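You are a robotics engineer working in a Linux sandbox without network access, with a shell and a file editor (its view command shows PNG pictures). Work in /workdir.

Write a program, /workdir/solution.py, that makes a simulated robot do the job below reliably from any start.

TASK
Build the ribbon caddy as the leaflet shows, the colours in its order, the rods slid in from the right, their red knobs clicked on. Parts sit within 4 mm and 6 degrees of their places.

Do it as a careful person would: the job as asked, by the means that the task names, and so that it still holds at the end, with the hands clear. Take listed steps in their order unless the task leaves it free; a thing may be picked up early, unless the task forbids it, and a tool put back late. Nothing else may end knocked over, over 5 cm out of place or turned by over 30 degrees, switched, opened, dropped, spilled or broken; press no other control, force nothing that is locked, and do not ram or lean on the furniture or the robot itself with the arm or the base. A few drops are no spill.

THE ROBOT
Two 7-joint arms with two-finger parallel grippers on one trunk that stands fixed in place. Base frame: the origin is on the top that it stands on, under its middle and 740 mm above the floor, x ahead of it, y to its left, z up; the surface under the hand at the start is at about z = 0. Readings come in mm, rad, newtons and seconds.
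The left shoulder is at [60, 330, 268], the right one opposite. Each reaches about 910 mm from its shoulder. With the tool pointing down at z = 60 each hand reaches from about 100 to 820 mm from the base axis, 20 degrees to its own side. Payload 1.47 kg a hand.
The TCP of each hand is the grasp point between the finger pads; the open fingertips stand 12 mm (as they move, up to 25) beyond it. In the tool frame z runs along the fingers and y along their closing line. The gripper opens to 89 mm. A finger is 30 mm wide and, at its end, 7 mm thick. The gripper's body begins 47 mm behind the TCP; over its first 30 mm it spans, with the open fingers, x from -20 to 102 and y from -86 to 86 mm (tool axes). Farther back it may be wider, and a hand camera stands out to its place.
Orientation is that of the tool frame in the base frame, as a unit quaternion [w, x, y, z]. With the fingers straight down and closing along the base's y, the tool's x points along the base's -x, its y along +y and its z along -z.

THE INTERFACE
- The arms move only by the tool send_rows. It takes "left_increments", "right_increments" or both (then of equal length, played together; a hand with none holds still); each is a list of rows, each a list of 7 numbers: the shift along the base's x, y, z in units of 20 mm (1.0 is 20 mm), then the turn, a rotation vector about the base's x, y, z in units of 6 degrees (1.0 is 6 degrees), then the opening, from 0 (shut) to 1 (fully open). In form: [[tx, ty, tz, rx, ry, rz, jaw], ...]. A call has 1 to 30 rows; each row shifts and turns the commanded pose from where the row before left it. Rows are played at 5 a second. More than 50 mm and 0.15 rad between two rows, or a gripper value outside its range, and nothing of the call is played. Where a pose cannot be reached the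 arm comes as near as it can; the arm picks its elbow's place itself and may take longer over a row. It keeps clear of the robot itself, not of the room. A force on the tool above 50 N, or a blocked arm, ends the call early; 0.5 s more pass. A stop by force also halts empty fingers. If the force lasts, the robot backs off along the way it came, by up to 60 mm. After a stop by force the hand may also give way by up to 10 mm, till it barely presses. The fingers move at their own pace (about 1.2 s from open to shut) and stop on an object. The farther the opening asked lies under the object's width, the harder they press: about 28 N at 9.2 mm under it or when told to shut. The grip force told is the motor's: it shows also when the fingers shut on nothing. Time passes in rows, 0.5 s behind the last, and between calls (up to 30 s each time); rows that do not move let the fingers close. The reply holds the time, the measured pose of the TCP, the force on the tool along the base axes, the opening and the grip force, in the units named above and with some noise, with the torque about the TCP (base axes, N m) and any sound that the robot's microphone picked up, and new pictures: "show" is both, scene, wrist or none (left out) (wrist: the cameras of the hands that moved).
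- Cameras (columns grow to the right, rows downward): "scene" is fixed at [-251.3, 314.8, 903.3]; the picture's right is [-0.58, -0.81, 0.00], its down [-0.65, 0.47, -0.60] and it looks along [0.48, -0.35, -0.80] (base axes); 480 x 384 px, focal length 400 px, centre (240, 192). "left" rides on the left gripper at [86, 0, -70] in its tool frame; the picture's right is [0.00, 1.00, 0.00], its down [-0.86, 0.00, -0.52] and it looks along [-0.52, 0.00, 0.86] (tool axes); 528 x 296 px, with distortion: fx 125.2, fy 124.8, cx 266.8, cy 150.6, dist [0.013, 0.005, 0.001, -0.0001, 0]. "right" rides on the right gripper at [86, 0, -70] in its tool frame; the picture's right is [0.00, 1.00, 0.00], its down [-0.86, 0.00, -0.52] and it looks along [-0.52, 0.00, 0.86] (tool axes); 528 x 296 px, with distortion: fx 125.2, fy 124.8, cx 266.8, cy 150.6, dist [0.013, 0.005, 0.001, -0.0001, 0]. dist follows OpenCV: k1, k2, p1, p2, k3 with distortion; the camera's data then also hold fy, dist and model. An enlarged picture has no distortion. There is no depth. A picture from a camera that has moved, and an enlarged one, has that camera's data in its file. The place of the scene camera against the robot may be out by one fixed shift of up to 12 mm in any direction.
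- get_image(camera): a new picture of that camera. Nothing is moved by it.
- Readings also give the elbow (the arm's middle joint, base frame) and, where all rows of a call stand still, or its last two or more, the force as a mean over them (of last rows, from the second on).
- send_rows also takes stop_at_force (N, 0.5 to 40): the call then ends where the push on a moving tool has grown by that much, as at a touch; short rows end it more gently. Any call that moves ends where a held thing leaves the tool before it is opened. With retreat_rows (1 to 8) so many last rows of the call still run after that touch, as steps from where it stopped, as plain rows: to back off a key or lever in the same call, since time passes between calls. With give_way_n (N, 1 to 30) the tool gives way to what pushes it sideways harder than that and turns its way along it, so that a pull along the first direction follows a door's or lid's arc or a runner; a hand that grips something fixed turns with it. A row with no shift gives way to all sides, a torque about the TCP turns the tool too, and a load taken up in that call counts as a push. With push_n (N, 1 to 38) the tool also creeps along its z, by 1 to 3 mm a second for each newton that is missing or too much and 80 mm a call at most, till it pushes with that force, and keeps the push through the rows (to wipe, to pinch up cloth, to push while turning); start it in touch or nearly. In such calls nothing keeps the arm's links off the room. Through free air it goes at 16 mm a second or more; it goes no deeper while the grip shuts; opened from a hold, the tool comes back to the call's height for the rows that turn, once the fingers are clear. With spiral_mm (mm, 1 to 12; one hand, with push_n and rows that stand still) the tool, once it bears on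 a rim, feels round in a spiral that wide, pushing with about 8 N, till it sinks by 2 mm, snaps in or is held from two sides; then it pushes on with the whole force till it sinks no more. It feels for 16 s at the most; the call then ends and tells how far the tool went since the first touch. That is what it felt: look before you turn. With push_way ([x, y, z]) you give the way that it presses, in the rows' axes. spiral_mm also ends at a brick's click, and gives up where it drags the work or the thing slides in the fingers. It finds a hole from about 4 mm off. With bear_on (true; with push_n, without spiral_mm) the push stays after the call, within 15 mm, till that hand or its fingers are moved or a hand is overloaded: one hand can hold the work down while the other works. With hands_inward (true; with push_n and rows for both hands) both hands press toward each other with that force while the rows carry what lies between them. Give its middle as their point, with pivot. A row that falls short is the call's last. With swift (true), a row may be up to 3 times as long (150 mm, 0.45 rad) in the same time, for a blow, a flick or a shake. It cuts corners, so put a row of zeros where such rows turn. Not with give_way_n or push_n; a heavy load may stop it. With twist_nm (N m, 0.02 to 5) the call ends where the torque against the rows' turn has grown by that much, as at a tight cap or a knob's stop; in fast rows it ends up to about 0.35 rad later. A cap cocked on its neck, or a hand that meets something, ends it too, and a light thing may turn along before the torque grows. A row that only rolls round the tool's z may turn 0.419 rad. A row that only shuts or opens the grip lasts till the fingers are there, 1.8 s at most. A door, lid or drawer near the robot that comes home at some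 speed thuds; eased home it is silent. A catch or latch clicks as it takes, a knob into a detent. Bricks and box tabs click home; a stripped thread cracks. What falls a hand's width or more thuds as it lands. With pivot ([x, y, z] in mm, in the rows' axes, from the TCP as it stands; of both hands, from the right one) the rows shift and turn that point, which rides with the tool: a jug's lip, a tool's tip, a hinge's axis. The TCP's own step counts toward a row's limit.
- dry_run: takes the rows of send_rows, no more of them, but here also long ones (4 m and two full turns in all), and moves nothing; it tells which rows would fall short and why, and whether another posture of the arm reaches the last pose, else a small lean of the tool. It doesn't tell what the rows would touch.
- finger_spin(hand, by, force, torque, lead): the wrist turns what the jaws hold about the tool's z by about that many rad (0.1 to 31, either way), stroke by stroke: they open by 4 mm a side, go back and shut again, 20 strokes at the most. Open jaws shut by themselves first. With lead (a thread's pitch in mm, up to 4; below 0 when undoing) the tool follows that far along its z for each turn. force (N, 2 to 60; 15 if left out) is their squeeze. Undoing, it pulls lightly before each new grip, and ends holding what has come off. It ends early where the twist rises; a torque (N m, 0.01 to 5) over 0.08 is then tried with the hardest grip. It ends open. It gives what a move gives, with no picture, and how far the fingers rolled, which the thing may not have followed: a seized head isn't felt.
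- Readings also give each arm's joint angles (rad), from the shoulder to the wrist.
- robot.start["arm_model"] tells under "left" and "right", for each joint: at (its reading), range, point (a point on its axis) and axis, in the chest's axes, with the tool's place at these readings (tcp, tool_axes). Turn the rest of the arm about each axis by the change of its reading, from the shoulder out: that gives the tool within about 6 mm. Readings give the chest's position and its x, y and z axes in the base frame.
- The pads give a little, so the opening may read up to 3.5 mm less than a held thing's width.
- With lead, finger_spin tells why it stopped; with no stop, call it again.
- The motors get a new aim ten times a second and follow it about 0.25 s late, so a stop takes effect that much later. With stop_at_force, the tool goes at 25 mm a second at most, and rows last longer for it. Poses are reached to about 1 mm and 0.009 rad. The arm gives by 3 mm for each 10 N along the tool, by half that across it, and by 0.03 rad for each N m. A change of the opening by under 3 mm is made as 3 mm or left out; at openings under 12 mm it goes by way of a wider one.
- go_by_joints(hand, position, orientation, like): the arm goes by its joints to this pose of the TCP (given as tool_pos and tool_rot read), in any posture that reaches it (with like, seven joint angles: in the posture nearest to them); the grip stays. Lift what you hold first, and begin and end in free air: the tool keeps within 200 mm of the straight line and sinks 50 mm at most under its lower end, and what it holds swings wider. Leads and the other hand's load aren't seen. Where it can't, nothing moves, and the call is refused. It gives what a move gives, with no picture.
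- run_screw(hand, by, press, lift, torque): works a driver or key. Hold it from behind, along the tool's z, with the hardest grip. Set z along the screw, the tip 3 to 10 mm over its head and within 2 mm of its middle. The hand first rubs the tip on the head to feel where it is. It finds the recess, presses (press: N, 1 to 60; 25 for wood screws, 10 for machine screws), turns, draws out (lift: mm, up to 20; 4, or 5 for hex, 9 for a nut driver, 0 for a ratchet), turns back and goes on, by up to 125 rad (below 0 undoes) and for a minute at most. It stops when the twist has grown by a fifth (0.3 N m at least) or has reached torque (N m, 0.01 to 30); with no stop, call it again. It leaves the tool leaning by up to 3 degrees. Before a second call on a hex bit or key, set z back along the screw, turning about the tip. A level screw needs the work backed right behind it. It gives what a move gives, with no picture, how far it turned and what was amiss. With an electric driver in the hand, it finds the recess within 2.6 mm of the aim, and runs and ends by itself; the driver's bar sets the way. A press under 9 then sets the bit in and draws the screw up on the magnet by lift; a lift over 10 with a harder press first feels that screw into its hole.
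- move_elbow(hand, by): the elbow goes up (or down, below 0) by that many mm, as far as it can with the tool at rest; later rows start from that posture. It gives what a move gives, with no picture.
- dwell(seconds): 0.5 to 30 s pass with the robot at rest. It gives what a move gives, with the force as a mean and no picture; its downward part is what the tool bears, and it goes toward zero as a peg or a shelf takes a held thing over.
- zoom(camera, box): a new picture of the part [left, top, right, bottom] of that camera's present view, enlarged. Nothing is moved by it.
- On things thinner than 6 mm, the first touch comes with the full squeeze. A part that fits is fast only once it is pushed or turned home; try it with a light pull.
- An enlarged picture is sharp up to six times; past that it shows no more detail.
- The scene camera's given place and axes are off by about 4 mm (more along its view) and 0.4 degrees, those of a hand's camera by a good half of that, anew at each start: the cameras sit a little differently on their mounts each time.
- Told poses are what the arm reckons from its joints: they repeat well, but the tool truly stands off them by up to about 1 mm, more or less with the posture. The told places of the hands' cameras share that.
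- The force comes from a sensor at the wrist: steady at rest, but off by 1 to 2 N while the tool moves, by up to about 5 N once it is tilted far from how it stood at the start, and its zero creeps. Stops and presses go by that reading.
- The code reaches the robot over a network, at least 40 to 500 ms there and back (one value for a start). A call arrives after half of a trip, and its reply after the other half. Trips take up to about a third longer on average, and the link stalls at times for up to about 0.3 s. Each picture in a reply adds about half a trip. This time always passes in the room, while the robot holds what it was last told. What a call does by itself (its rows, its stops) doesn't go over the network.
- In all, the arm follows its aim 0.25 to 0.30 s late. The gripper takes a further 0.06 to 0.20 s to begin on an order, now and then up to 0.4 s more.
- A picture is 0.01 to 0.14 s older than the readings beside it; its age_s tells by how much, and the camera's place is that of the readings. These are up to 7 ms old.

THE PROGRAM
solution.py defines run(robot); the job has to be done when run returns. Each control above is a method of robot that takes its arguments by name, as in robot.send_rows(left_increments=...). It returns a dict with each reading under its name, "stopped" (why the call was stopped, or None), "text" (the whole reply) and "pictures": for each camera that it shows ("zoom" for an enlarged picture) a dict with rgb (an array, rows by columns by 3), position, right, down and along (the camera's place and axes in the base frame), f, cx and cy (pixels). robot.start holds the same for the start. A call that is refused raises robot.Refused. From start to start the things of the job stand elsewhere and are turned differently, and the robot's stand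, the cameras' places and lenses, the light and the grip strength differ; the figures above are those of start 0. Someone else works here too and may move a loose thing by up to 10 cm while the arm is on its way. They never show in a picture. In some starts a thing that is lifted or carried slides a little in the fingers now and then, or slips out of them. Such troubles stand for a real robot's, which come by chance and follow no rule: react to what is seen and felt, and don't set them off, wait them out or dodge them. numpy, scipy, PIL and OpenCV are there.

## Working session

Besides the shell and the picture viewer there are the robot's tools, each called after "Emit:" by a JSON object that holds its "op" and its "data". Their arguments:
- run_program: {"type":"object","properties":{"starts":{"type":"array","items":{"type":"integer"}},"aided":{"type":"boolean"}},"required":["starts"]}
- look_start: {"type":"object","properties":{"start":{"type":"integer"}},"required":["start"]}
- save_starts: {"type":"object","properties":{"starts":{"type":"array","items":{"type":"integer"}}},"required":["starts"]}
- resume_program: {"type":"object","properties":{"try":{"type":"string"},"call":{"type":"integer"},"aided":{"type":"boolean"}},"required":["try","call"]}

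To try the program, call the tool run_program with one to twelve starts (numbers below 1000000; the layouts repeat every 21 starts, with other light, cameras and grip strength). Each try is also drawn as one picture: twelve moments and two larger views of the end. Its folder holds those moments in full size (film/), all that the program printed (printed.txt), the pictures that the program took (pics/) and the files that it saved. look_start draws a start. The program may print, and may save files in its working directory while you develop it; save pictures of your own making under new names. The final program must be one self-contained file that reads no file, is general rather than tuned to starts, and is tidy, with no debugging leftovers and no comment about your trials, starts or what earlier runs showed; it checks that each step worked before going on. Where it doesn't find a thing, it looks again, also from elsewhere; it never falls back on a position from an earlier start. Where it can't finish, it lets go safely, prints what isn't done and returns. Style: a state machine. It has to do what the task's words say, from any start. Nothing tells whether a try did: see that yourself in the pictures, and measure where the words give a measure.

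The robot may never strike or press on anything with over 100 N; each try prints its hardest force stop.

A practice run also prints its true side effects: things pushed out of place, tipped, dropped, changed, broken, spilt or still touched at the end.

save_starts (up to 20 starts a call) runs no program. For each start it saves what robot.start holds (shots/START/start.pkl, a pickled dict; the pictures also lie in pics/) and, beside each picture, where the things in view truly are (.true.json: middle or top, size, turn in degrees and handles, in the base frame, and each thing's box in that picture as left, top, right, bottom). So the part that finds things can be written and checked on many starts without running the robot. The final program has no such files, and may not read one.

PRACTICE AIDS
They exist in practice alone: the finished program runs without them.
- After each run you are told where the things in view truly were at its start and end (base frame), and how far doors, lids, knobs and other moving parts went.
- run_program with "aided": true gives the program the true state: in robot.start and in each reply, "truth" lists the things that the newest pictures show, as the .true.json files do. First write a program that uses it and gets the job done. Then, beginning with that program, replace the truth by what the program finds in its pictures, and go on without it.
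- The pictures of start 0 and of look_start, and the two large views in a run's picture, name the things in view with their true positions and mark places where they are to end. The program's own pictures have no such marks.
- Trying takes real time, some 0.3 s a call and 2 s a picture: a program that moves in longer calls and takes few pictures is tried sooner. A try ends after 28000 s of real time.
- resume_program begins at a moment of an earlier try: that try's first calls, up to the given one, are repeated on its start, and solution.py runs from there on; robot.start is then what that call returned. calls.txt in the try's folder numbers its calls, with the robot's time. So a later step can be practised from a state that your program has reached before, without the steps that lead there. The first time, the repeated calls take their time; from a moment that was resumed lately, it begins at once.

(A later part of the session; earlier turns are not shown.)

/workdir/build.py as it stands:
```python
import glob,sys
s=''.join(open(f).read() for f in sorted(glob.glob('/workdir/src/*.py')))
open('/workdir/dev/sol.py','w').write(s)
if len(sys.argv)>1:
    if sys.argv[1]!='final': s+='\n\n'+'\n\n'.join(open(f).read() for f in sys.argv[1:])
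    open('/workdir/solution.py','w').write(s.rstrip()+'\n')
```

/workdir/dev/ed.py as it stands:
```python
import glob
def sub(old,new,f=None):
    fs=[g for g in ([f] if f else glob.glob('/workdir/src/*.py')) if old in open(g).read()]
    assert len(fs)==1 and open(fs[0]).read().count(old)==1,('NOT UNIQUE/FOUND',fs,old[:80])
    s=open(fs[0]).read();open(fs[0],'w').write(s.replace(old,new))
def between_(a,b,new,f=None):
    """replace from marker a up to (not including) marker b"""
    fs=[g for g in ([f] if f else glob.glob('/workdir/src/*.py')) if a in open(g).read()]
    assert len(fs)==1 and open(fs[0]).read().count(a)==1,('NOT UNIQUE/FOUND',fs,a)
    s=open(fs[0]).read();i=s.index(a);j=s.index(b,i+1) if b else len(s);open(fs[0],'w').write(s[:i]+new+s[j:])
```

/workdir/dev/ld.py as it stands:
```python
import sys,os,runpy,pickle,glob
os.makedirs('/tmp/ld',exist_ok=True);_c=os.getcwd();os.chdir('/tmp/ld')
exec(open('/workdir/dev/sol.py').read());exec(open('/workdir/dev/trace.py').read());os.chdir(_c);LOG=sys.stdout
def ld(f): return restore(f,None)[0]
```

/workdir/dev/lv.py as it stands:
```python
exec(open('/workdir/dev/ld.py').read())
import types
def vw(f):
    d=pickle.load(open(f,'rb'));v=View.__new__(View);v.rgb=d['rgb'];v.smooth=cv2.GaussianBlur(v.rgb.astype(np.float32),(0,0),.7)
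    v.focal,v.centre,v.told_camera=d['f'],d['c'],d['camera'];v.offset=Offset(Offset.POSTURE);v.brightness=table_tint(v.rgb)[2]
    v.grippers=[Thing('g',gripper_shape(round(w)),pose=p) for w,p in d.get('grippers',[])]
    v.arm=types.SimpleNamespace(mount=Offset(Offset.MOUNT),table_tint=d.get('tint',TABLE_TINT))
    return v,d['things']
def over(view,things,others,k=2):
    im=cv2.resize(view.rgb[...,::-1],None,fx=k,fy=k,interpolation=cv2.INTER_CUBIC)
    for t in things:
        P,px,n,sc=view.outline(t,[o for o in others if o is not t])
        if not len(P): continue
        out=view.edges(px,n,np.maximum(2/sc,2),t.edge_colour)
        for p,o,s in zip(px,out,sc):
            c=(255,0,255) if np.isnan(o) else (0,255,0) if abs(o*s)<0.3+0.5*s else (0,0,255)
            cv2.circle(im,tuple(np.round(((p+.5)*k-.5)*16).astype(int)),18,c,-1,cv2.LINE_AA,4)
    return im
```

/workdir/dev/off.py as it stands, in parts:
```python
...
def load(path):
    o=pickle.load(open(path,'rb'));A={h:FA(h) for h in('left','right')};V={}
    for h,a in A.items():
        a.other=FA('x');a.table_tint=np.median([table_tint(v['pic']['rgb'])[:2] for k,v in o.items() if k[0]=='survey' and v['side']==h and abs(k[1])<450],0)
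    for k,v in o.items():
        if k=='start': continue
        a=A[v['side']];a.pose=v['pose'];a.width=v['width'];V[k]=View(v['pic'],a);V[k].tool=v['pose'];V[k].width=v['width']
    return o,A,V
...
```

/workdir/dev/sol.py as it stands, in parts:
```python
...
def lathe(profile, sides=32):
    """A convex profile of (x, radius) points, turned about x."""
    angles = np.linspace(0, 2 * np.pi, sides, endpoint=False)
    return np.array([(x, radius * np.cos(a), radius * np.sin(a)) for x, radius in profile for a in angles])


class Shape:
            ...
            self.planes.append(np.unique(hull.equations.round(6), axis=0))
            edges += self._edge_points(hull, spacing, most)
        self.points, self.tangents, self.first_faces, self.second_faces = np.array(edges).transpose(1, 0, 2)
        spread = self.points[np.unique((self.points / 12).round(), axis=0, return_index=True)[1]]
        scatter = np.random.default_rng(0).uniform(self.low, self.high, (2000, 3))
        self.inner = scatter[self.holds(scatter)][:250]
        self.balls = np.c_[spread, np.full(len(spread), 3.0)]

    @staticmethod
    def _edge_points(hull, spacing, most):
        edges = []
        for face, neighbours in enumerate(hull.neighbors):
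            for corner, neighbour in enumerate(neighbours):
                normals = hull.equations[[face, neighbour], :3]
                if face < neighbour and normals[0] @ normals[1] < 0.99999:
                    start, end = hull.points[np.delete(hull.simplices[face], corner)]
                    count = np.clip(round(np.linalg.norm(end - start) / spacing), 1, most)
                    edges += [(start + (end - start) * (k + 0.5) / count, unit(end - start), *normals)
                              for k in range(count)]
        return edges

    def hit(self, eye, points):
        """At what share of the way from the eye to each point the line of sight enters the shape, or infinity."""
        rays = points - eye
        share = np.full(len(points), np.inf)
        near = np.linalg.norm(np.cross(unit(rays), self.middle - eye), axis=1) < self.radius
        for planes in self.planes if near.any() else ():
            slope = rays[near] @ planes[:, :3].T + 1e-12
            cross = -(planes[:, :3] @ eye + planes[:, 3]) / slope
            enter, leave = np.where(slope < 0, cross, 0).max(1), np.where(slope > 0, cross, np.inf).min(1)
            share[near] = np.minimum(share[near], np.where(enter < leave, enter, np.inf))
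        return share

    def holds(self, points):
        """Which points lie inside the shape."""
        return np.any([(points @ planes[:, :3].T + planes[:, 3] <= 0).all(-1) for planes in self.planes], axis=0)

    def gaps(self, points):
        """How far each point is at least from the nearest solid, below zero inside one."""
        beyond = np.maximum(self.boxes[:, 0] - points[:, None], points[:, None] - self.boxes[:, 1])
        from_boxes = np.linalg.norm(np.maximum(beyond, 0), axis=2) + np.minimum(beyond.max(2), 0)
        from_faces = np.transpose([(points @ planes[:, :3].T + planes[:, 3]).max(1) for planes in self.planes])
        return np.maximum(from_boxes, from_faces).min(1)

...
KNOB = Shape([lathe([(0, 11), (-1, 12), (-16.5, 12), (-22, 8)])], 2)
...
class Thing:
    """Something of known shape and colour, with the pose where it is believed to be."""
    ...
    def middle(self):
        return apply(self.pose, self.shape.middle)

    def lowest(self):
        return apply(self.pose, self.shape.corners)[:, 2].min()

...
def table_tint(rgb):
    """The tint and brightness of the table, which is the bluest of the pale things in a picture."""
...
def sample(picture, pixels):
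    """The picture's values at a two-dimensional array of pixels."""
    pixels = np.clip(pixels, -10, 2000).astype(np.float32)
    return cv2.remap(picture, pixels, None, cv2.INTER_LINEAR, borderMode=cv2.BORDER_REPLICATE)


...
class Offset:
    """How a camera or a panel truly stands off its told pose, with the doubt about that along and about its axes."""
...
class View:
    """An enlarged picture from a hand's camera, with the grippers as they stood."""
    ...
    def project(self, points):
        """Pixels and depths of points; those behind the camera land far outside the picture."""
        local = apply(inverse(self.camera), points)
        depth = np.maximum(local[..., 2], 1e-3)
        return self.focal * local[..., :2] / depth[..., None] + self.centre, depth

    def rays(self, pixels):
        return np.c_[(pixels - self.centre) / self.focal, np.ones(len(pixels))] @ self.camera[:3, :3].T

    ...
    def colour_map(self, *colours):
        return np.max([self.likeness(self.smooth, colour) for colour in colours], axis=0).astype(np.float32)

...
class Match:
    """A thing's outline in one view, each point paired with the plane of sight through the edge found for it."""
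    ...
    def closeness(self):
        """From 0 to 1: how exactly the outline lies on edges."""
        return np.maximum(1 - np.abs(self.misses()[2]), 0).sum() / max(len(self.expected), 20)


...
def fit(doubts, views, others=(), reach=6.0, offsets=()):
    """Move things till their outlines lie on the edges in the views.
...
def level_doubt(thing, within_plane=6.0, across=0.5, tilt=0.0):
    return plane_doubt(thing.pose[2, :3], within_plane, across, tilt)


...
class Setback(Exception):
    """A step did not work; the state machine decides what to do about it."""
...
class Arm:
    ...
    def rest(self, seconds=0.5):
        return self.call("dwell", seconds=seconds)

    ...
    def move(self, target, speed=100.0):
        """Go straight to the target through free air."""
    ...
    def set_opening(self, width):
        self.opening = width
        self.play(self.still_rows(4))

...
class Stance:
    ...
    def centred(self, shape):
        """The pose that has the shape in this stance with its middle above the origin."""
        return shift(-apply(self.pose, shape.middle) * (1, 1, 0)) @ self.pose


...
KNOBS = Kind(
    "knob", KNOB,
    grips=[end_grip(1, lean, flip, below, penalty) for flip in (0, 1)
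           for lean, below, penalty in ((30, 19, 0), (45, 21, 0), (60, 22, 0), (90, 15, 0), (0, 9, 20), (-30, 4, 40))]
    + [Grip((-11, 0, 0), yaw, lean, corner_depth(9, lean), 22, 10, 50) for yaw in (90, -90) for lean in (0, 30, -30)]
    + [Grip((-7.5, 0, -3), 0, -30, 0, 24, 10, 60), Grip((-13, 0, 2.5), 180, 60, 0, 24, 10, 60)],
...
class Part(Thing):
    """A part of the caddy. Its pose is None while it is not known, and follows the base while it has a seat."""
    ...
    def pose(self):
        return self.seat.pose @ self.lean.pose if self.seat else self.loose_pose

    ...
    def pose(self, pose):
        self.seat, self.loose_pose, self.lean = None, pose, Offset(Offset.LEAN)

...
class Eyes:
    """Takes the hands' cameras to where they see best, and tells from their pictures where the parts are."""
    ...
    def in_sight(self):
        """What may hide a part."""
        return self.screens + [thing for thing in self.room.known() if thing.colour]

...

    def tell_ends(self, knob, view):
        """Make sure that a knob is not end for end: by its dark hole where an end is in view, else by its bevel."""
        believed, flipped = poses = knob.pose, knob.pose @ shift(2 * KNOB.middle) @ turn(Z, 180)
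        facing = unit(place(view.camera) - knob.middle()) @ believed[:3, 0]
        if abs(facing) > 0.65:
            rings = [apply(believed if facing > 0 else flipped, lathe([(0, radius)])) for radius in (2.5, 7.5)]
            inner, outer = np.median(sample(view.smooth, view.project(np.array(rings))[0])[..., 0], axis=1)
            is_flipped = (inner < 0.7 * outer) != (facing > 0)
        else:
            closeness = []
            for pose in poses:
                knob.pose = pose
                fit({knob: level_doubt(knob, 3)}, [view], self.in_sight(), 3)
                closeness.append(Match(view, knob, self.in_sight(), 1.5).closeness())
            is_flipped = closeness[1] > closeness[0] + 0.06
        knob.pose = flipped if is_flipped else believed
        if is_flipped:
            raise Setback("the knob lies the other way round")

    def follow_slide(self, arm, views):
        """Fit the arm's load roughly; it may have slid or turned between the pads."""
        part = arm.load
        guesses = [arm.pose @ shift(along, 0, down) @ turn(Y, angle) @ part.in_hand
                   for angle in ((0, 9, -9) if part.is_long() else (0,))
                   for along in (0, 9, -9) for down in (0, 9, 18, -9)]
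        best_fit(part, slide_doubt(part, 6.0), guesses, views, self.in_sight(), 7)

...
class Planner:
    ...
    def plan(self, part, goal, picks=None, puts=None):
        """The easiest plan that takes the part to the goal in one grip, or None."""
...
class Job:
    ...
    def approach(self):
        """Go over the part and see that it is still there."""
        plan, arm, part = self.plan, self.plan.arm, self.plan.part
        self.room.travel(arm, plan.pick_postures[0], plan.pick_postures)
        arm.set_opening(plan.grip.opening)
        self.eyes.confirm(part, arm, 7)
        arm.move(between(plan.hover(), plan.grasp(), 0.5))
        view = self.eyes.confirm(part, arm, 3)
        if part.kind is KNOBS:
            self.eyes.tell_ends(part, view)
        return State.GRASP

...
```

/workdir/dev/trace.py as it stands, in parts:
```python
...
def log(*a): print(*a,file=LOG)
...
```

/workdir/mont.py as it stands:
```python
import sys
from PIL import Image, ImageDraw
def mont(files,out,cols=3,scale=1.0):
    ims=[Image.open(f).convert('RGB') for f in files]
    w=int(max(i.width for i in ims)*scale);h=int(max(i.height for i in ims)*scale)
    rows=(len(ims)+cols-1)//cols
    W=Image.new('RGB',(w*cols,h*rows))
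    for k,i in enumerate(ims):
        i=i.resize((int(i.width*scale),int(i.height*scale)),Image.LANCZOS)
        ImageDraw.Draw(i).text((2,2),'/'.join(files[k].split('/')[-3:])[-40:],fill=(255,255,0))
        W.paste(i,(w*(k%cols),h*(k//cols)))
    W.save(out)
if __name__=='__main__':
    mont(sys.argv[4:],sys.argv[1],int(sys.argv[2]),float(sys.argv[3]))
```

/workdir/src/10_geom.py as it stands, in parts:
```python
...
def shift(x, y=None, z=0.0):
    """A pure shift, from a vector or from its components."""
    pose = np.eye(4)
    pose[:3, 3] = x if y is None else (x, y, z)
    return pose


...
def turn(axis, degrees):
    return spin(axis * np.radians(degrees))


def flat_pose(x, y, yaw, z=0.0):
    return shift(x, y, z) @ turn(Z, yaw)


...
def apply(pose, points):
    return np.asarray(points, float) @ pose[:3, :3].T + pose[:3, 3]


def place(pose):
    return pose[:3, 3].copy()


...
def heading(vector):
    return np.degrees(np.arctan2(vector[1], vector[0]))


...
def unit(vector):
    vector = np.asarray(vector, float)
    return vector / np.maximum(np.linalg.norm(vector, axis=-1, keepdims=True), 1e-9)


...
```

```bash
cd /workdir && rm -rf /tmp/src_bak9 && cp -r src /tmp/src_bak9 && cat > /tmp/ks.py <<'E'
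exec(open('/workdir/dev/lv.py').read())
import json
from PIL import Image
def cases():
    # run 108: views without pickles; the knob is taken as standing where its red blob is
    for n in (718,790,823,895,952,1023,1084,1090,1136,1180,1248):
        f='runs/055_start108/pics/%d_zoom'%n;pic=json.load(open(f+'.json'));pic['rgb']=np.array(Image.open(f+'.png').convert('RGB'))
        g=lambda:Thing('g',KNOB,pose=shift(0,0,-500))
        arm=types.SimpleNamespace(mount=Offset(Offset.MOUNT),table_tint=table_tint(pic['rgb'])[:2],gripper=g);arm.other=arm
        v=View(pic,arm);m=np.argwhere(v.colour_map('red')>.5).mean(0)[::-1];r=v.rays(m[None])[0];e=place(v.camera);p=e+r*(12-e[2])/r[2]
        k=Part(KNOBS,'red',shift(p[0],p[1])@KNOBS.stances[0].pose);fit({k:level_doubt(k)},[v],[],3)
        yield f[5:],v,k.pose
    for f in sorted(glob.glob('runs/0[3-5]*/log.txt'))[::-1]:
        st=None
        for l in open(f):
            if l.startswith('['): st=l.split()[-1];c=0
            if st=='APPROACH' and 'confirm knob' in l:
                c+=1;p=f[:-7]+'d%03d.pkl'%int(l.split()[-1])
                if c==2 and os.path.exists(p) and float(l.split()[2])>=0.4:
                    v,th=vw(p);yield p[5:],v,th[0][2]
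E
cat > /tmp/t.py <<'E'
exec(open('/tmp/ks.py').read())
import time
def hole(k,v):
    facing=unit(place(v.camera)-k.middle())@k.pose[:3,0]
    if abs(facing)<0.65: return 0
    rings=[apply(k.pose,lathe([(-22*(facing<0),r)])) for r in (2.5,7.5)]
    i,o=np.median(sample(v.smooth,v.project(np.array(rings))[0])[...,0],axis=1)
    return (1 if facing>0 else -1) if i<.7*o else -int(facing>0)
R=[]
for i,(name,v,b) in enumerate(cases()):
    if i%2!=int(sys.argv[1]): continue
    k=Part(KNOBS,'red',b);x,y,_=k.middle();z=k.lowest();t=time.time();F=[]
    for s,g in [(-1,b)]+[(s,flat_pose(x,y,yaw,z)@st.centred(KNOB)) for s,st in enumerate(KNOBS.stances) for yaw in (range(0,360,30) if s==1 else (0,))]:
        k.pose=g;fit({k:level_doubt(k)},[v],[],3);F.append((Match(v,k,[],1.5).closeness(),hole(k,v),s,k.pose[:3,0]@b[:3,0],heading(k.pose[:3,0])))
    oth=sorted([f for f in F if f[3]<.9],key=lambda f:-f[0]-.2*f[1])
    print('%+.2f'%(oth[0][0]+.2*oth[0][1]-F[0][0]-.2*F[0][1]),name,'believed %.2f h%d'%F[0][:2],' | '.join('%.2f h%d s%d %.0f'%(f[0],f[1],f[2],f[4]) for f in oth[:4]),'%.1fs'%(time.time()-t),flush=True)
E
(OMP_NUM_THREADS=1 python3 /tmp/t.py 0 > /tmp/o0.txt & OMP_NUM_THREADS=1 python3 /tmp/t.py 1 > /tmp/o1.txt; wait); cat /tmp/o0.txt /tmp/o1.txt | sort -gr | head -45; cat /tmp/o0.txt /tmp/o1.txt | wc -l
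```

```text
+0.47 055_start108/pics/895_zoom believed 0.34 h0 0.81 h0 s1 163 | 0.78 h0 s1 165 | 0.55 h0 s1 -20 | 0.51 h0 s1 -17 0.3s
+0.41 055_start108/pics/1084_zoom believed 0.33 h0 0.74 h0 s1 -167 | 0.74 h0 s1 -165 | 0.56 h0 s1 16 | 0.55 h0 s1 13 0.3s
+0.38 055_start108/pics/1136_zoom believed 0.43 h0 0.81 h0 s1 150 | 0.70 h0 s1 155 | 0.66 h0 s1 144 | 0.60 h0 s1 -29 0.3s
+0.37 055_start108/pics/952_zoom believed 0.35 h0 0.72 h0 s1 -164 | 0.71 h0 s1 -166 | 0.49 h0 s1 19 | 0.48 h0 s1 13 0.3s
+0.31 055_start108/pics/1090_zoom believed 0.42 h0 0.72 h0 s1 -167 | 0.69 h0 s1 -165 | 0.58 h0 s1 13 | 0.57 h0 s1 15 0.3s
+0.29 055_start108/pics/1180_zoom believed 0.45 h0 0.73 h0 s1 -165 | 0.73 h0 s1 -164 | 0.55 h0 s1 106 | 0.55 h0 s1 104 0.3s
+0.28 041_start33/d029.pkl believed 0.53 h0 0.81 h0 s1 180 | 0.57 h0 s1 166 | 0.54 h0 s1 -161 | 0.52 h0 s1 -89 0.3s
+0.27 041_start33/d061.pkl believed 0.52 h0 0.79 h0 s1 180 | 0.55 h0 s1 161 | 0.53 h0 s1 -162 | 0.49 h0 s1 -88 0.4s
+0.26 055_start108/pics/823_zoom believed 0.47 h0 0.73 h0 s1 -179 | 0.71 h0 s1 -178 | 0.59 h0 s1 176 | 0.54 h0 s1 91 0.3s
+0.26 041_start33/d052.pkl believed 0.61 h0 0.87 h0 s1 179 | 0.79 h0 s1 175 | 0.57 h0 s0 -174 | 0.56 h0 s1 -166 0.3s
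+0.26 041_start33/d015.pkl believed 0.61 h0 0.87 h0 s1 179 | 0.75 h0 s1 175 | 0.57 h0 s0 -178 | 0.53 h0 s1 -160 0.4s
+0.25 041_start33/d043.pkl believed 0.53 h0 0.78 h0 s1 179 | 0.54 h0 s1 161 | 0.51 h0 s0 15 | 0.50 h0 s1 -89 0.3s
+0.25 041_start33/d006.pkl believed 0.54 h0 0.80 h0 s1 -180 | 0.52 h0 s1 161 | 0.52 h0 s1 -160 | 0.50 h0 s0 4 0.3s
+0.24 042_start33/d002.pkl believed 0.62 h0 0.86 h0 s1 -72 | 0.86 h0 s1 -73 | 0.51 h0 s0 -42 | 0.43 h0 s1 -161 0.3s
+0.23 041_start33/d002.pkl believed 0.64 h0 0.87 h0 s1 -72 | 0.87 h0 s1 -73 | 0.49 h0 s0 -15 | 0.45 h0 s1 -161 0.4s
+0.17 055_start108/pics/790_zoom believed 0.61 h0 0.78 h0 s1 -29 | 0.52 h0 s1 -37 | 0.49 h0 s1 -128 | 0.49 h0 s1 150 0.3s
+0.00 055_start108/pics/1248_zoom believed 0.66 h0 0.67 h0 s1 -169 | 0.66 h0 s1 -166 | 0.56 h0 s1 10 | 0.56 h0 s1 16 0.3s
-0.02 031_start30/d121.pkl believed 0.68 h0 0.66 h0 s1 136 | 0.60 h0 s1 128 | 0.65 h-1 s1 -58 | 0.45 h0 s1 30 0.3s
-0.03 037_start33/d160.pkl believed 0.68 h0 0.65 h0 s1 -162 | 0.64 h0 s1 -164 | 0.48 h0 s1 -149 | 0.48 h0 s1 -58 0.3s
-0.05 049_start84/d138.pkl believed 0.72 h0 0.66 h0 s1 92 | 0.66 h0 s1 89 | 0.56 h0 s1 77 | 0.48 h0 s2 -51 0.3s
-0.06 047_start72/d126.pkl believed 0.74 h0 0.69 h0 s1 130 | 0.65 h0 s1 123 | 0.61 h0 s1 115 | 0.52 h0 s1 24 0.2s
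-0.08 049_start89/d124.pkl believed 0.75 h0 0.67 h0 s1 87 | 0.60 h0 s1 78 | 0.48 h0 s2 -111 | 0.48 h0 s1 -19 0.4s
-0.09 050_start93/d133.pkl believed 0.77 h0 0.68 h0 s1 120 | 0.67 h0 s1 126 | 0.62 h0 s1 111 | 0.51 h0 s2 -61 0.2s
-0.09 037_start34/d163.pkl believed 0.75 h0 0.66 h0 s1 114 | 0.55 h0 s1 103 | 0.46 h0 s1 -155 | 0.46 h0 s1 -113 0.3s
-0.10 044_start63/d140.pkl believed 0.76 h0 0.66 h0 s1 155 | 0.63 h0 s1 149 | 0.60 h0 s1 140 | 0.48 h0 s1 -114 0.4s
-0.10 033_start49/d116.pkl believed 0.70 h0 0.60 h0 s1 32 | 0.50 h0 s1 55 | 0.50 h0 s1 -2 | 0.46 h0 s1 -177 0.6s
-0.10 033_start40/d105.pkl believed 0.80 h0 0.70 h0 s1 146 | 0.63 h0 s1 150 | 0.61 h0 s1 133 | 0.47 h0 s1 -81 0.4s
-0.11 049_start91/d143.pkl believed 0.83 h0 0.72 h0 s1 114 | 0.61 h0 s1 100 | 0.72 h-1 s1 -65 | 0.49 h0 s1 -154 0.5s
-0.11 044_start75/d138.pkl believed 0.80 h0 0.69 h0 s1 116 | 0.64 h0 s1 103 | 0.49 h0 s1 -152 | 0.47 h0 s2 -135 0.3s
-0.12 033_start51/d105.pkl believed 0.78 h0 0.66 h0 s1 116 | 0.65 h0 s1 107 | 0.49 h0 s1 -149 | 0.48 h0 s1 12 0.3s
-0.14 050_start93/d136.pkl believed 0.81 h0 0.67 h0 s1 128 | 0.65 h0 s1 121 | 0.61 h0 s1 114 | 0.66 h-1 s1 -51 0.4s
-0.14 044_start68/d124.pkl believed 0.82 h0 0.68 h0 s1 96 | 0.67 h0 s1 98 | 0.57 h0 s1 82 | 0.66 h-1 s1 -80 0.3s
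-0.15 050_start94/d146.pkl believed 0.77 h0 0.62 h0 s1 -45 | 0.59 h0 s1 -55 | 0.47 h0 s1 -150 | 0.46 h0 s1 170 0.3s
-0.15 044_start75/d134.pkl believed 0.82 h0 0.67 h0 s1 -165 | 0.62 h0 s1 -159 | 0.72 h-1 s1 16 | 0.49 h0 s1 -58 0.3s
-0.15 044_start63/d128.pkl believed 0.86 h0 0.72 h0 s1 -33 | 0.70 h0 s1 -36 | 0.66 h0 s1 -26 | 0.56 h0 s2 159 0.4s
-0.15 031_start32/d105.pkl believed 0.83 h0 0.67 h0 s1 -180 | 0.59 h0 s1 -167 | 0.50 h0 s1 -74 | 0.68 h-1 s1 1 0.3s
-0.15 031_start25/d120.pkl believed 0.82 h0 0.67 h0 s1 -127 | 0.67 h0 s1 -126 | 0.56 h0 s1 -114 | 0.48 h0 s1 142 0.2s
-0.16 049_start99/d141.pkl believed 0.86 h0 0.70 h0 s1 -150 | 0.69 h0 s1 -154 | 0.64 h0 s1 -140 | 0.52 h0 s2 1 0.2s
-0.17 054_start94/d002.pkl believed 0.83 h0 0.66 h0 s1 -148 | 0.64 h0 s1 -151 | 0.57 h0 s1 -138 | 0.51 h0 s2 77 0.4s
-0.17 037_start49/d172.pkl believed 0.85 h0 0.68 h0 s1 114 | 0.64 h0 s1 100 | 0.55 h0 s2 -96 | 0.50 h0 s1 -154 0.4s
-0.18 044_start63/d144.pkl believed 0.87 h0 0.69 h0 s1 -34 | 0.67 h0 s1 -37 | 0.62 h0 s1 -27 | 0.55 h0 s2 128 0.3s
-0.18 037_start36/d129.pkl believed 0.77 h0 0.59 h0 s1 -137 | 0.55 h0 s1 -128 | 0.48 h0 s1 8 | 0.67 h-1 s1 43 0.4s
-0.18 037_start33/d164.pkl believed 0.85 h0 0.67 h0 s1 115 | 0.63 h0 s1 103 | 0.70 h-1 s1 -65 | 0.50 h0 s2 -69 0.4s
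-0.19 049_start91/d129.pkl believed 0.80 h0 0.61 h0 s1 81 | 0.58 h0 s1 69 | 0.69 h-1 s1 -99 | 0.48 h0 s1 -67 0.4s
-0.19 049_start84/d128.pkl believed 0.84 h0 0.66 h0 s1 -35 | 0.66 h0 s1 -32 | 0.60 h0 s1 -25 | 0.56 h0 s2 146 0.4s
169
```

```bash
cd /workdir && python3 - <<'E'
exec(open('/workdir/dev/ed.py').read())
between_('    def tell_ends(self, knob, view):','    def follow_slide(','''    @staticmethod
    def hole_vote(knob, view):
        """1 if a knob's dark hole shows where it should, -1 if the end in view is the wrong one, else 0."""
        facing = unit(place(view.camera) - knob.middle()) @ knob.pose[:3, 0]
        if abs(facing) < 0.65:
            return 0
        end = (KNOB.high if facing > 0 else KNOB.low)[0]
        rings = np.array([apply(knob.pose, lathe([(end, radius)])) for radius in (2.5, 7.5)])
        inner, outer = np.median(sample(view.smooth, view.project(rings)[0])[..., 0], axis=1)
        is_dark = inner < 0.7 * outer
        return int(is_dark) if is_dark == (facing > 0) else -1

    def confirm_stance(self, knob, view):
        """Make sure that a knob rests as believed; it is as long as it is wide, so only a close view tells."""
        believed, spot, found = knob.pose, shift(*knob.middle()[:2], knob.lowest()), []
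        rivals = [spot @ turn(Z, yaw) @ stance.centred(KNOB) for stance in KNOBS.stances for yaw in range(0, 360, 30)]
        for guess in (believed, *rivals):
            knob.pose = guess
            fit({knob: level_doubt(knob)}, [view], self.in_sight(), 3)
            agrees = knob.pose[:3, 0] @ believed[:3, 0] > 0.97
            merit = Match(view, knob, self.in_sight(), 1.5).closeness() + 0.2 * self.hole_vote(knob, view)
            found.append((merit + 0.08 * agrees, agrees, knob.pose))
        _, agrees, best = max(found, key=lambda entry: entry[0])
        knob.pose = believed if agrees else best
        if not agrees:
            raise Setback("the knob lies another way round")

''')
sub('self.eyes.tell_ends(part, view)','self.eyes.confirm_stance(part, view)')
E
python3 build.py; awk 'length>120' src/*.py; cat > /tmp/t.py <<'E'
exec(open('/tmp/ks.py').read())
E=types.SimpleNamespace(in_sight=lambda:[],hole_vote=Eyes.hole_vote)
for i,(name,v,b) in enumerate(cases()):
    if i%2!=int(sys.argv[1]): continue
    k=Part(KNOBS,'red',b);r=0
    for _ in range(3):
        try: Eyes.confirm_stance(E,k,v);break
        except Setback: r+=1
    if r: print(name,r,k.pose[:3,0],k.middle())
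E
(OMP_NUM_THREADS=1 python3 /tmp/t.py 0 > /tmp/o0.txt & OMP_NUM_THREADS=1 python3 /tmp/t.py 1 > /tmp/o1.txt; wait); sort /tmp/o0.txt /tmp/o1.txt
cat > dev/xdrop2.py <<'E'
def hook(job,robot):
    done=set();old=Job.grasp
    def grasp(self):
        r=old(self);p=self.plan.part
        if p.kind is KNOBS and p not in done:
            done.add(p);a=self.plan.arm;log('  DROP',p.name)
            T=a.pose;ax=unit(np.cross(T[:3,2],-Z)+1e-6*T[:3,1])
            try: a.move(shift(place(T))@turn(ax,35)@shift(-place(T))@T)
            except Setback: pass
            a.set_opening(a.width+8);a.rest(1);a.set_opening(0)
        return r
    Job.grasp=grasp
E
python3 build.py dev/trace.py dev/xdrop2.py
```

```text
041_start33/d002.pkl 1 [ 0.31 -0.95 -0.  ] [481.12 -36.59  11.83]
041_start33/d006.pkl 1 [-1. -0. -0.] [450.2   50.17  11.9 ]
041_start33/d015.pkl 1 [-1.    0.02  0.  ] [454.05  50.85  11.92]
041_start33/d029.pkl 1 [-1.  0. -0.] [453.67  50.97  11.87]
041_start33/d043.pkl 1 [-1.    0.02 -0.  ] [453.95  50.17  11.87]
041_start33/d052.pkl 1 [-1.    0.02  0.  ] [453.14  50.79  11.92]
041_start33/d061.pkl 1 [-1.    0.01 -0.  ] [453.45  49.4   11.9 ]
042_start33/d002.pkl 1 [ 0.31 -0.95 -0.  ] [480.93 -36.65  11.83]
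055_start108/pics/1084_zoom 1 [-0.97 -0.23  0.  ] [422.99  80.93  11.98]
055_start108/pics/1090_zoom 1 [-0.97 -0.23 -0.  ] [423.56  81.62  11.97]
055_start108/pics/1136_zoom 1 [-0.86  0.5  -0.  ] [421.05  78.06  11.94]
055_start108/pics/1180_zoom 1 [-0.97 -0.26 -0.  ] [419.79  76.56  11.97]
055_start108/pics/790_zoom 1 [ 0.87 -0.49  0.  ] [ 176.26 -218.31   11.96]
055_start108/pics/823_zoom 1 [-1.   -0.01 -0.  ] [419.56  86.52  11.96]
055_start108/pics/895_zoom 1 [-0.96  0.29 -0.  ] [424.75  85.42  11.95]
055_start108/pics/952_zoom 1 [-0.96 -0.27  0.  ] [423.16  79.74  11.97]
```

Emit:
{"op": "run_program", "data": {"starts": [108,102,109,112], "aided": true}}

```text
start 108: the program ran to its end; ended at 1974 s after 942 calls; force stops 0; side effects: none; picture: runs/056_start108/film.png
truly, at the start (base frame, mm): caddy base middle [192.0, 129.0, 20.0], turned -179.0 degrees; end panel middle [150.0, -57.0, 40.0], turned 17.0 degrees; slotted bar middle [403.0, 300.0, 12.0], turned -86.0 degrees; end panel middle [164.0, -103.0, 40.0], turned 17.0 degrees; slotted bar middle [453.0, 369.0, 12.0], turned -84.0 degrees; satin ribbon reel middle [330.0, 384.0, 31.0], turned 173.0 degrees; satin ribbon reel middle [241.0, 400.0, 31.0], turned 177.0 degrees; satin ribbon reel middle [320.0, 297.0, 31.0], turned 173.0 degrees; satin ribbon reel middle [245.0, 488.0, 31.0], turned 177.0 degrees; satin ribbon reel middle [341.0, 472.0, 31.0], turned 173.0 degrees; satin ribbon reel middle [239.0, 356.0, 31.0], turned 177.0 degrees; satin ribbon reel middle [325.0, 341.0, 31.0], turned 173.0 degrees; satin ribbon reel middle [243.0, 444.0, 31.0], turned 177.0 degrees; satin ribbon reel middle [335.0, 428.0, 31.0], turned 173.0 degrees; satin ribbon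 reel middle [237.0, 312.0, 31.0], turned 177.0 degrees; reel rod middle [394.0, -121.0, 17.0], turned -167.0 degrees
truly, at the end (base frame, mm): caddy base middle [247.0, 121.0, 20.0], turned -90.0 degrees; end panel middle [246.0, 230.0, 46.0], turned 180.0 degrees; slotted bar middle [326.0, 120.0, 40.0], turned -90.0 degrees; end panel middle [246.0, 12.0, 46.0], turned 0.0 degrees; slotted bar middle [166.0, 121.0, 40.0], turned -90.0 degrees; satin ribbon reel middle [208.0, 196.0, 51.0], turned 0.0 degrees; satin ribbon reel middle [208.0, 160.0, 51.0], turned 0.0 degrees; satin ribbon reel middle [208.0, 121.0, 51.0], turned -173.0 degrees; satin ribbon reel middle [208.0, 82.0, 51.0], turned 180.0 degrees; satin ribbon reel middle [207.0, 44.0, 51.0], turned 180.0 degrees; satin ribbon reel middle [286.0, 196.0, 51.0], turned 0.0 degrees; satin ribbon reel middle [286.0, 160.0, 51.0], turned 0.0 degrees; satin ribbon reel middle [285.0, 121.0, 51.0], turned 0.0 degrees; satin ribbon reel middle [285.0, 82.0, 51.0], turned 0.0 degrees; satin ribbon reel middle [285.0, 44.0, 51.0], turned 0.0 degrees; reel rod middle [285.0, 117.0, 52.0], turned 180.0 degrees
ALIGN: the end panel has slid in the fingers
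GRASP: the knob slipped out of the fingers
GRASP: the knob slipped out of the fingers
APPROACH: the knob lies another way round
CLICK_KNOB: the left hand could not reach its aim
The ribbon caddy is built.

start 102: the program ran to its end; ended at 1620 s after 850 calls; force stops 0; side effects: none; picture: runs/056_start102/film.png
truly, at the start (base frame, mm): caddy base middle [256.0, 175.0, 20.0], turned 177.0 degrees; end panel middle [149.0, -54.0, 40.0], turned 15.0 degrees; slotted bar middle [390.0, 589.0, 12.0], turned -88.0 degrees; slotted bar middle [475.0, 512.0, 12.0], turned -87.0 degrees; satin ribbon reel middle [299.0, 463.0, 31.0], turned 174.0 degrees; satin ribbon reel middle [174.0, 419.0, 31.0], turned -166.0 degrees; satin ribbon reel middle [290.0, 375.0, 31.0], turned 174.0 degrees; satin ribbon reel middle [153.0, 505.0, 31.0], turned -166.0 degrees; satin ribbon reel middle [309.0, 550.0, 31.0], turned 174.0 degrees; satin ribbon reel middle [185.0, 377.0, 31.0], turned -166.0 degrees; satin ribbon reel middle [294.0, 419.0, 31.0], turned 174.0 degrees; satin ribbon reel middle [163.0, 462.0, 31.0], turned -166.0 degrees; satin ribbon reel middle [304.0, 507.0, 31.0], turned 174.0 degrees; satin ribbon reel middle [195.0, 334.0, 31.0], turned -166.0 degrees; reel rod middle [420.0, -76.0, 17.0], turned 179.0 degrees; reel rod middle [476.0, -77.0, 17.0], turned 179.0 degrees
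truly, at the end (base frame, mm): caddy base middle [276.0, 151.0, 20.0], turned -89.0 degrees; end panel middle [275.0, 259.0, 46.0], turned -179.0 degrees; slotted bar middle [195.0, 149.0, 40.0], turned 90.0 degrees; end panel middle [276.0, 41.0, 46.0], turned 0.0 degrees; slotted bar middle [355.0, 151.0, 40.0], turned -90.0 degrees; satin ribbon reel middle [236.0, 225.0, 51.0], turned -179.0 degrees; satin ribbon reel middle [236.0, 189.0, 51.0], turned 1.0 degrees; satin ribbon reel middle [237.0, 151.0, 51.0], turned -180.0 degrees; satin ribbon reel middle [237.0, 111.0, 51.0], turned 1.0 degrees; satin ribbon reel middle [237.0, 74.0, 51.0], turned -179.0 degrees; satin ribbon reel middle [314.0, 226.0, 51.0], turned 1.0 degrees; satin ribbon reel middle [314.0, 190.0, 51.0], turned -179.0 degrees; satin ribbon reel middle [315.0, 150.0, 51.0], turned 1.0 degrees; satin ribbon reel middle [315.0, 113.0, 51.0], turned -179.0 degrees; satin ribbon reel middle [315.0, 74.0, 51.0], turned 1.0 degrees; reel rod middle [314.0, 147.0, 52.0], turned -180.0 degrees
GRASP: the knob slipped out of the fingers
GRASP: the knob slipped out of the fingers
APPROACH: the knob lies another way round
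The ribbon caddy is built.

start 109: the program ran to its end; ended at 1762 s after 992 calls; force stops 0; side effects: none; picture: runs/056_start109/film.png
truly, at the start (base frame, mm): caddy base middle [252.0, -131.0, 20.0], turned 89.0 degrees; end panel middle [260.0, -377.0, 40.0], turned -20.0 degrees; slotted bar middle [421.0, 198.0, 12.0], turned -94.0 degrees; end panel middle [243.0, -422.0, 40.0], turned -20.0 degrees; slotted bar middle [476.0, 133.0, 12.0], turned -82.0 degrees; satin ribbon reel middle [306.0, 204.0, 31.0], turned -180.0 degrees; satin ribbon reel middle [178.0, 140.0, 31.0], turned -179.0 degrees; satin ribbon reel middle [306.0, 116.0, 31.0], turned -180.0 degrees; satin ribbon reel middle [176.0, 228.0, 31.0], turned -179.0 degrees; satin ribbon reel middle [306.0, 292.0, 31.0], turned -180.0 degrees; satin ribbon reel middle [179.0, 96.0, 31.0], turned -179.0 degrees; satin ribbon reel middle [306.0, 160.0, 31.0], turned -180.0 degrees; satin ribbon reel middle [177.0, 184.0, 31.0], turned -179.0 degrees; satin ribbon reel middle [306.0, 248.0, 31.0], turned -180.0 degrees; satin ribbon reel middle [180.0, 52.0, 31.0], turned -179.0 degrees; reel rod middle [411.0, -345.0, 17.0], turned 176.0 degrees
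truly, at the end (base frame, mm): caddy base middle [315.0, -78.0, 20.0], turned -97.0 degrees; end panel middle [328.0, 30.0, 46.0], turned -7.0 degrees; slotted bar middle [235.0, -68.0, 40.0], turned -97.0 degrees; end panel middle [302.0, -186.0, 46.0], turned -7.0 degrees; slotted bar middle [394.0, -88.0, 40.0], turned -97.0 degrees; satin ribbon reel middle [286.0, 1.0, 51.0], turned -7.0 degrees; satin ribbon reel middle [281.0, -35.0, 51.0], turned -7.0 degrees; satin ribbon reel middle [277.0, -73.0, 51.0], turned 173.0 degrees; satin ribbon reel middle [272.0, -112.0, 51.0], turned 173.0 degrees; satin ribbon reel middle [268.0, -150.0, 51.0], turned 173.0 degrees; satin ribbon reel middle [363.0, -6.0, 51.0], turned 173.0 degrees; satin ribbon reel middle [359.0, -44.0, 51.0], turned -7.0 degrees; satin ribbon reel middle [354.0, -82.0, 51.0], turned -7.0 degrees; satin ribbon reel middle [349.0, -121.0, 51.0], turned -7.0 degrees; satin ribbon reel middle [345.0, -159.0, 51.0], turned 173.0 degrees; reel rod middle [353.0, -86.0, 52.0], turned 173.0 degrees
ALIGN: the end panel has slid in the fingers
ALIGN: the end panel has slid in the fingers
GRASP: the knob slipped out of the fingers
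GRASP: the knob slipped out of the fingers
CARRY: the knob slipped out of the fingers
The ribbon caddy is built.

start 112: the program ran to its end; ended at 1880 s after 992 calls; force stops 0; side effects: none; picture: runs/056_start112/film.png
truly, at the start (base frame, mm): caddy base middle [282.0, -161.0, 20.0], turned -82.0 degrees; end panel middle [274.0, -352.0, 40.0], turned -8.0 degrees; slotted bar middle [417.0, 171.0, 12.0], turned -87.0 degrees; end panel middle [267.0, -400.0, 40.0], turned -8.0 degrees; slotted bar middle [477.0, 159.0, 12.0], turned -90.0 degrees; satin ribbon reel middle [289.0, 184.0, 31.0], turned -168.0 degrees; satin ribbon reel middle [133.0, 165.0, 31.0], turned -142.0 degrees; satin ribbon reel middle [308.0, 98.0, 31.0], turned -168.0 degrees; satin ribbon reel middle [79.0, 235.0, 31.0], turned -142.0 degrees; satin ribbon reel middle [271.0, 270.0, 31.0], turned -168.0 degrees; satin ribbon reel middle [161.0, 131.0, 31.0], turned -142.0 degrees; satin ribbon reel middle [299.0, 141.0, 31.0], turned -168.0 degrees; satin ribbon reel middle [106.0, 200.0, 31.0], turned -142.0 degrees; satin ribbon reel middle [280.0, 227.0, 31.0], turned -168.0 degrees; satin ribbon reel middle [188.0, 96.0, 31.0], turned -142.0 degrees; reel rod middle [426.0, -370.0, 17.0], turned 180.0 degrees
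truly, at the end (base frame, mm): caddy base middle [287.0, -109.0, 20.0], turned -90.0 degrees; end panel middle [287.0, 0.0, 46.0], turned 0.0 degrees; slotted bar middle [367.0, -109.0, 40.0], turned -90.0 degrees; end panel middle [288.0, -218.0, 46.0], turned 0.0 degrees; slotted bar middle [207.0, -110.0, 40.0], turned -90.0 degrees; satin ribbon reel middle [247.0, -34.0, 51.0], turned 0.0 degrees; satin ribbon reel middle [248.0, -71.0, 51.0], turned 1.0 degrees; satin ribbon reel middle [248.0, -110.0, 51.0], turned -180.0 degrees; satin ribbon reel middle [248.0, -146.0, 51.0], turned 0.0 degrees; satin ribbon reel middle [248.0, -185.0, 51.0], turned 0.0 degrees; satin ribbon reel middle [326.0, -33.0, 51.0], turned -180.0 degrees; satin ribbon reel middle [326.0, -70.0, 51.0], turned -180.0 degrees; satin ribbon reel middle [326.0, -108.0, 51.0], turned -180.0 degrees; satin ribbon reel middle [326.0, -148.0, 51.0], turned 0.0 degrees; satin ribbon reel middle [326.0, -186.0, 51.0], turned -180.0 degrees; reel rod middle [327.0, -112.0, 52.0], turned -180.0 degrees
GRASP: the knob slipped out of the fingers
GRASP: the knob slipped out of the fingers
LOWER: the slotted bar stopped 9 mm short
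The ribbon caddy is built.
```

```bash
cd /workdir; grep -B14 -A12 "could not reach its aim" runs/056_start108/log.txt | cut -c1-260; grep -B9 -A12 "stopped 9 mm" runs/056_start112/log.txt | cut -c1-230; python3 mont.py /tmp/m1.png 4 0.9 $(for s in 108 102 109 112; do ls runs/056_start$s/pics/*.png | sort -V | tail -4; done)
```

```text
   confirm base 0.99 fill 0.82 [-2.99 -0.61  0.22 -0.    0.    0.47] d 151
   feel left 6 N short 0.4 off [-0.18 -0.6  -0.39 -0.39 -0.41  0.11] F [-0.8 -0.7  0.2] M [ 0.08 -0.1  -0.02] w 23.5
   measure base 0.99 [ 2.09  1.67 -0.36 -0.1  -0.08 -0.12] part 0.95 fill 0.86 [ 1.23 -0.03  1.38  0.   -0.02  0.04] rel [-150.43  -38.79   53.27] lean [0. 0.] d [152, 153, 154, 155]
[801 1686s] FIT_KNOB
   shut right dF [-0.1  0.   0. ] w 0.0
   feel right 5 N short 0.1 off [-0.15  0.32 -0.14  0.   -0.    0.35] F [ 0.5  0.3 -0.4] M [-0.06  0.07  0.  ] w 0.0
   feel right 4 N short -0.3 off [-0.25 -0.49 -0.05  0.16  0.   -0.13] F [ 0.1 -0.2  0.1] M [-0.06 -0.04  0.  ] w 0.0
   feel left 10 N short 2.0 off [-2.01  0.68  0.05 -0.04 -0.2  -0.01] F [2.2 4.8 1.9] M [ 0.12 -0.14  0.  ] w 23.5
[816 1726s] CLICK_KNOB
   REFUSED go_by_joints it found no way there; nothing moved [ 1.3  -0.77 -0.5   2.51  2.79 -1.36 -0.57]
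   REFUSED go_by_joints it found no way there; nothing moved [ 1.21 -0.66 -0.46  2.58  2.83 -1.19  0.43]
   REFUSED go_by_joints it found no way there; nothing moved [ 1.17 -0.62 -0.44  2.6   2.85 -1.13  0.75]
   TEXT 819 send_rows  ["left hand out of reach, approached as far as the arm can: row 5 (row 5: the arm would meet the robot's body; short by 2.0 mm and 0.052 rad)"]
   TEXT 820 send_rows  ["left hand out of reach, approached as far as the arm can: row 1 (row 1: the arm would meet the robot's body; short by 3.0 mm and 0.052 rad)"]
  !! CLICK_KNOB the left hand could not reach its aim
[820 1734s] RECOVER
[820 1734s] CHOOSE
[820 1734s] CLICK_KNOB
   shut right dF [0.1 0.1 0. ] w 0.0
   feel right 5 N short -0.7 off [ 0.15 -0.18  0.66  0.   -0.    0.35] F [0.4 0.1 0.2] M [-0.03  0.05  0.  ] w 0.0
   shut left dF [ 0.1  0.1 -0.4] w 0.0
   feel left 5 N short 0.2 off [-0.09  0.15 -0.25  0.16  0.    0.19] F [-0.7 -0.5  0.5] M [ 0.06 -0.09 -0.01] w 0.0
   feel right 4 N short -0.1 off [-0.05  1.01 -0.15 -0.    0.16 -0.13] F [ 0.7 -0.1  0.1] M [-0.08  0.07 -0.01] w 0.0
   TEXT 835 send_rows  ['heard: snap']
[841 1782s] VERIFY
   measure base 0.92 [ 0.32 -1.   -0.04 -0.07  0.03 -0.41] part 0.98 fill 0.87 [-0.78 -0.15 -0.38 -0.07 -0.19 -0.42] rel [-115.86  -39.03   52.07] lean [0. 0.] d [156, 157]
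   truth end panel [ 39.27 -16.98  -5.84] 180.0 0
   cpu 7
[907 1717s] LOWER
   feel left 5 N short 6.2 off [ 0.34  0.67 -6.16  0.   -0.16  0.08] F [-0.4 -0.3  0.2] M [0.13 0.11 0.01] w 9.9
   feel left 5 N short 5.7 off [ 0.23  0.17 -5.7   0.49  0.   -0.57] F [-0.4 -0.5  0.5] M [0.17 0.1  0.  ] w 9.9
   feel left 5 N short 0.2 off [ 0.17 -0.61 -0.39 -0.    0.    0.16] F [-1.9 -1.2  1.5] M [ 0.13  0.13 -0.01] w 9.9
   feel left 5 N short 19.3 off [  0.18   0.85 -19.32  -0.08   0.08  -0.08] F [-0.7 -0.7  0.6] M [ 0.13  0.15 -0.01] w 9.9
   feel left 5 N short 19.2 off [  0.22  -0.32 -19.23   0.     0.     0.  ] F [-2.1 -0.2  1.3] M [0.14 0.11 0.  ] w 9.9
   TEXT 917 send_rows stopped in row 10 (left hand): it sank and bears again, or is held from two sides; the commanded pose is now the measured one ['the left tool went since the first touch: [-1.5, 0.9, -6.2]']
   feel left 5 N short 12.9 off [  0.14  -0.14 -12.87   0.     0.     0.  ] F [ 0.7 -0.3  0.5] M [0.1  0.12 0.  ] w 9.9
  !! LOWER the slotted bar stopped 9 mm short
[919 1741s] RECOVER
[920 1744s] CHOOSE
[920 1744s] CARRY
[925 1758s] SET_DOWN
   feel left 5 N short 12.7 off [  1.04  -0.32 -12.7   -0.09  -0.06   0.21] F [ 0.4 -0.9  0.4] M [0.05 0.07 0.03] w 9.9
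   confirm slotted bar 1.00 fill 0.95 [-0.73  0.09 -0.21  0.    0.    0.11] d 171
[930 1769s] CHOOSE
  PLAN slotted bar [450. 109.  12.] -> front bar [ 207. -110.   28.] left grip 2 slant 0/0 [ 0.48  0.24  0.    2.36  0.    0.54 -1.09] [ 1.24  0.19  0.    2.33  0.    0.63 -0.33]
[930 1769s] APPROACH
   confirm slotted bar 0.98 fill 0.94 [ 0.05 -0.07 -0.19 -0.    0.   -0.01] d 172
   confirm slotted bar 1.00 fill 0.93 [-0.58  0.05 -0.03  0.    0.   -0.  ] d 173
[935 1775s] GRASP
```

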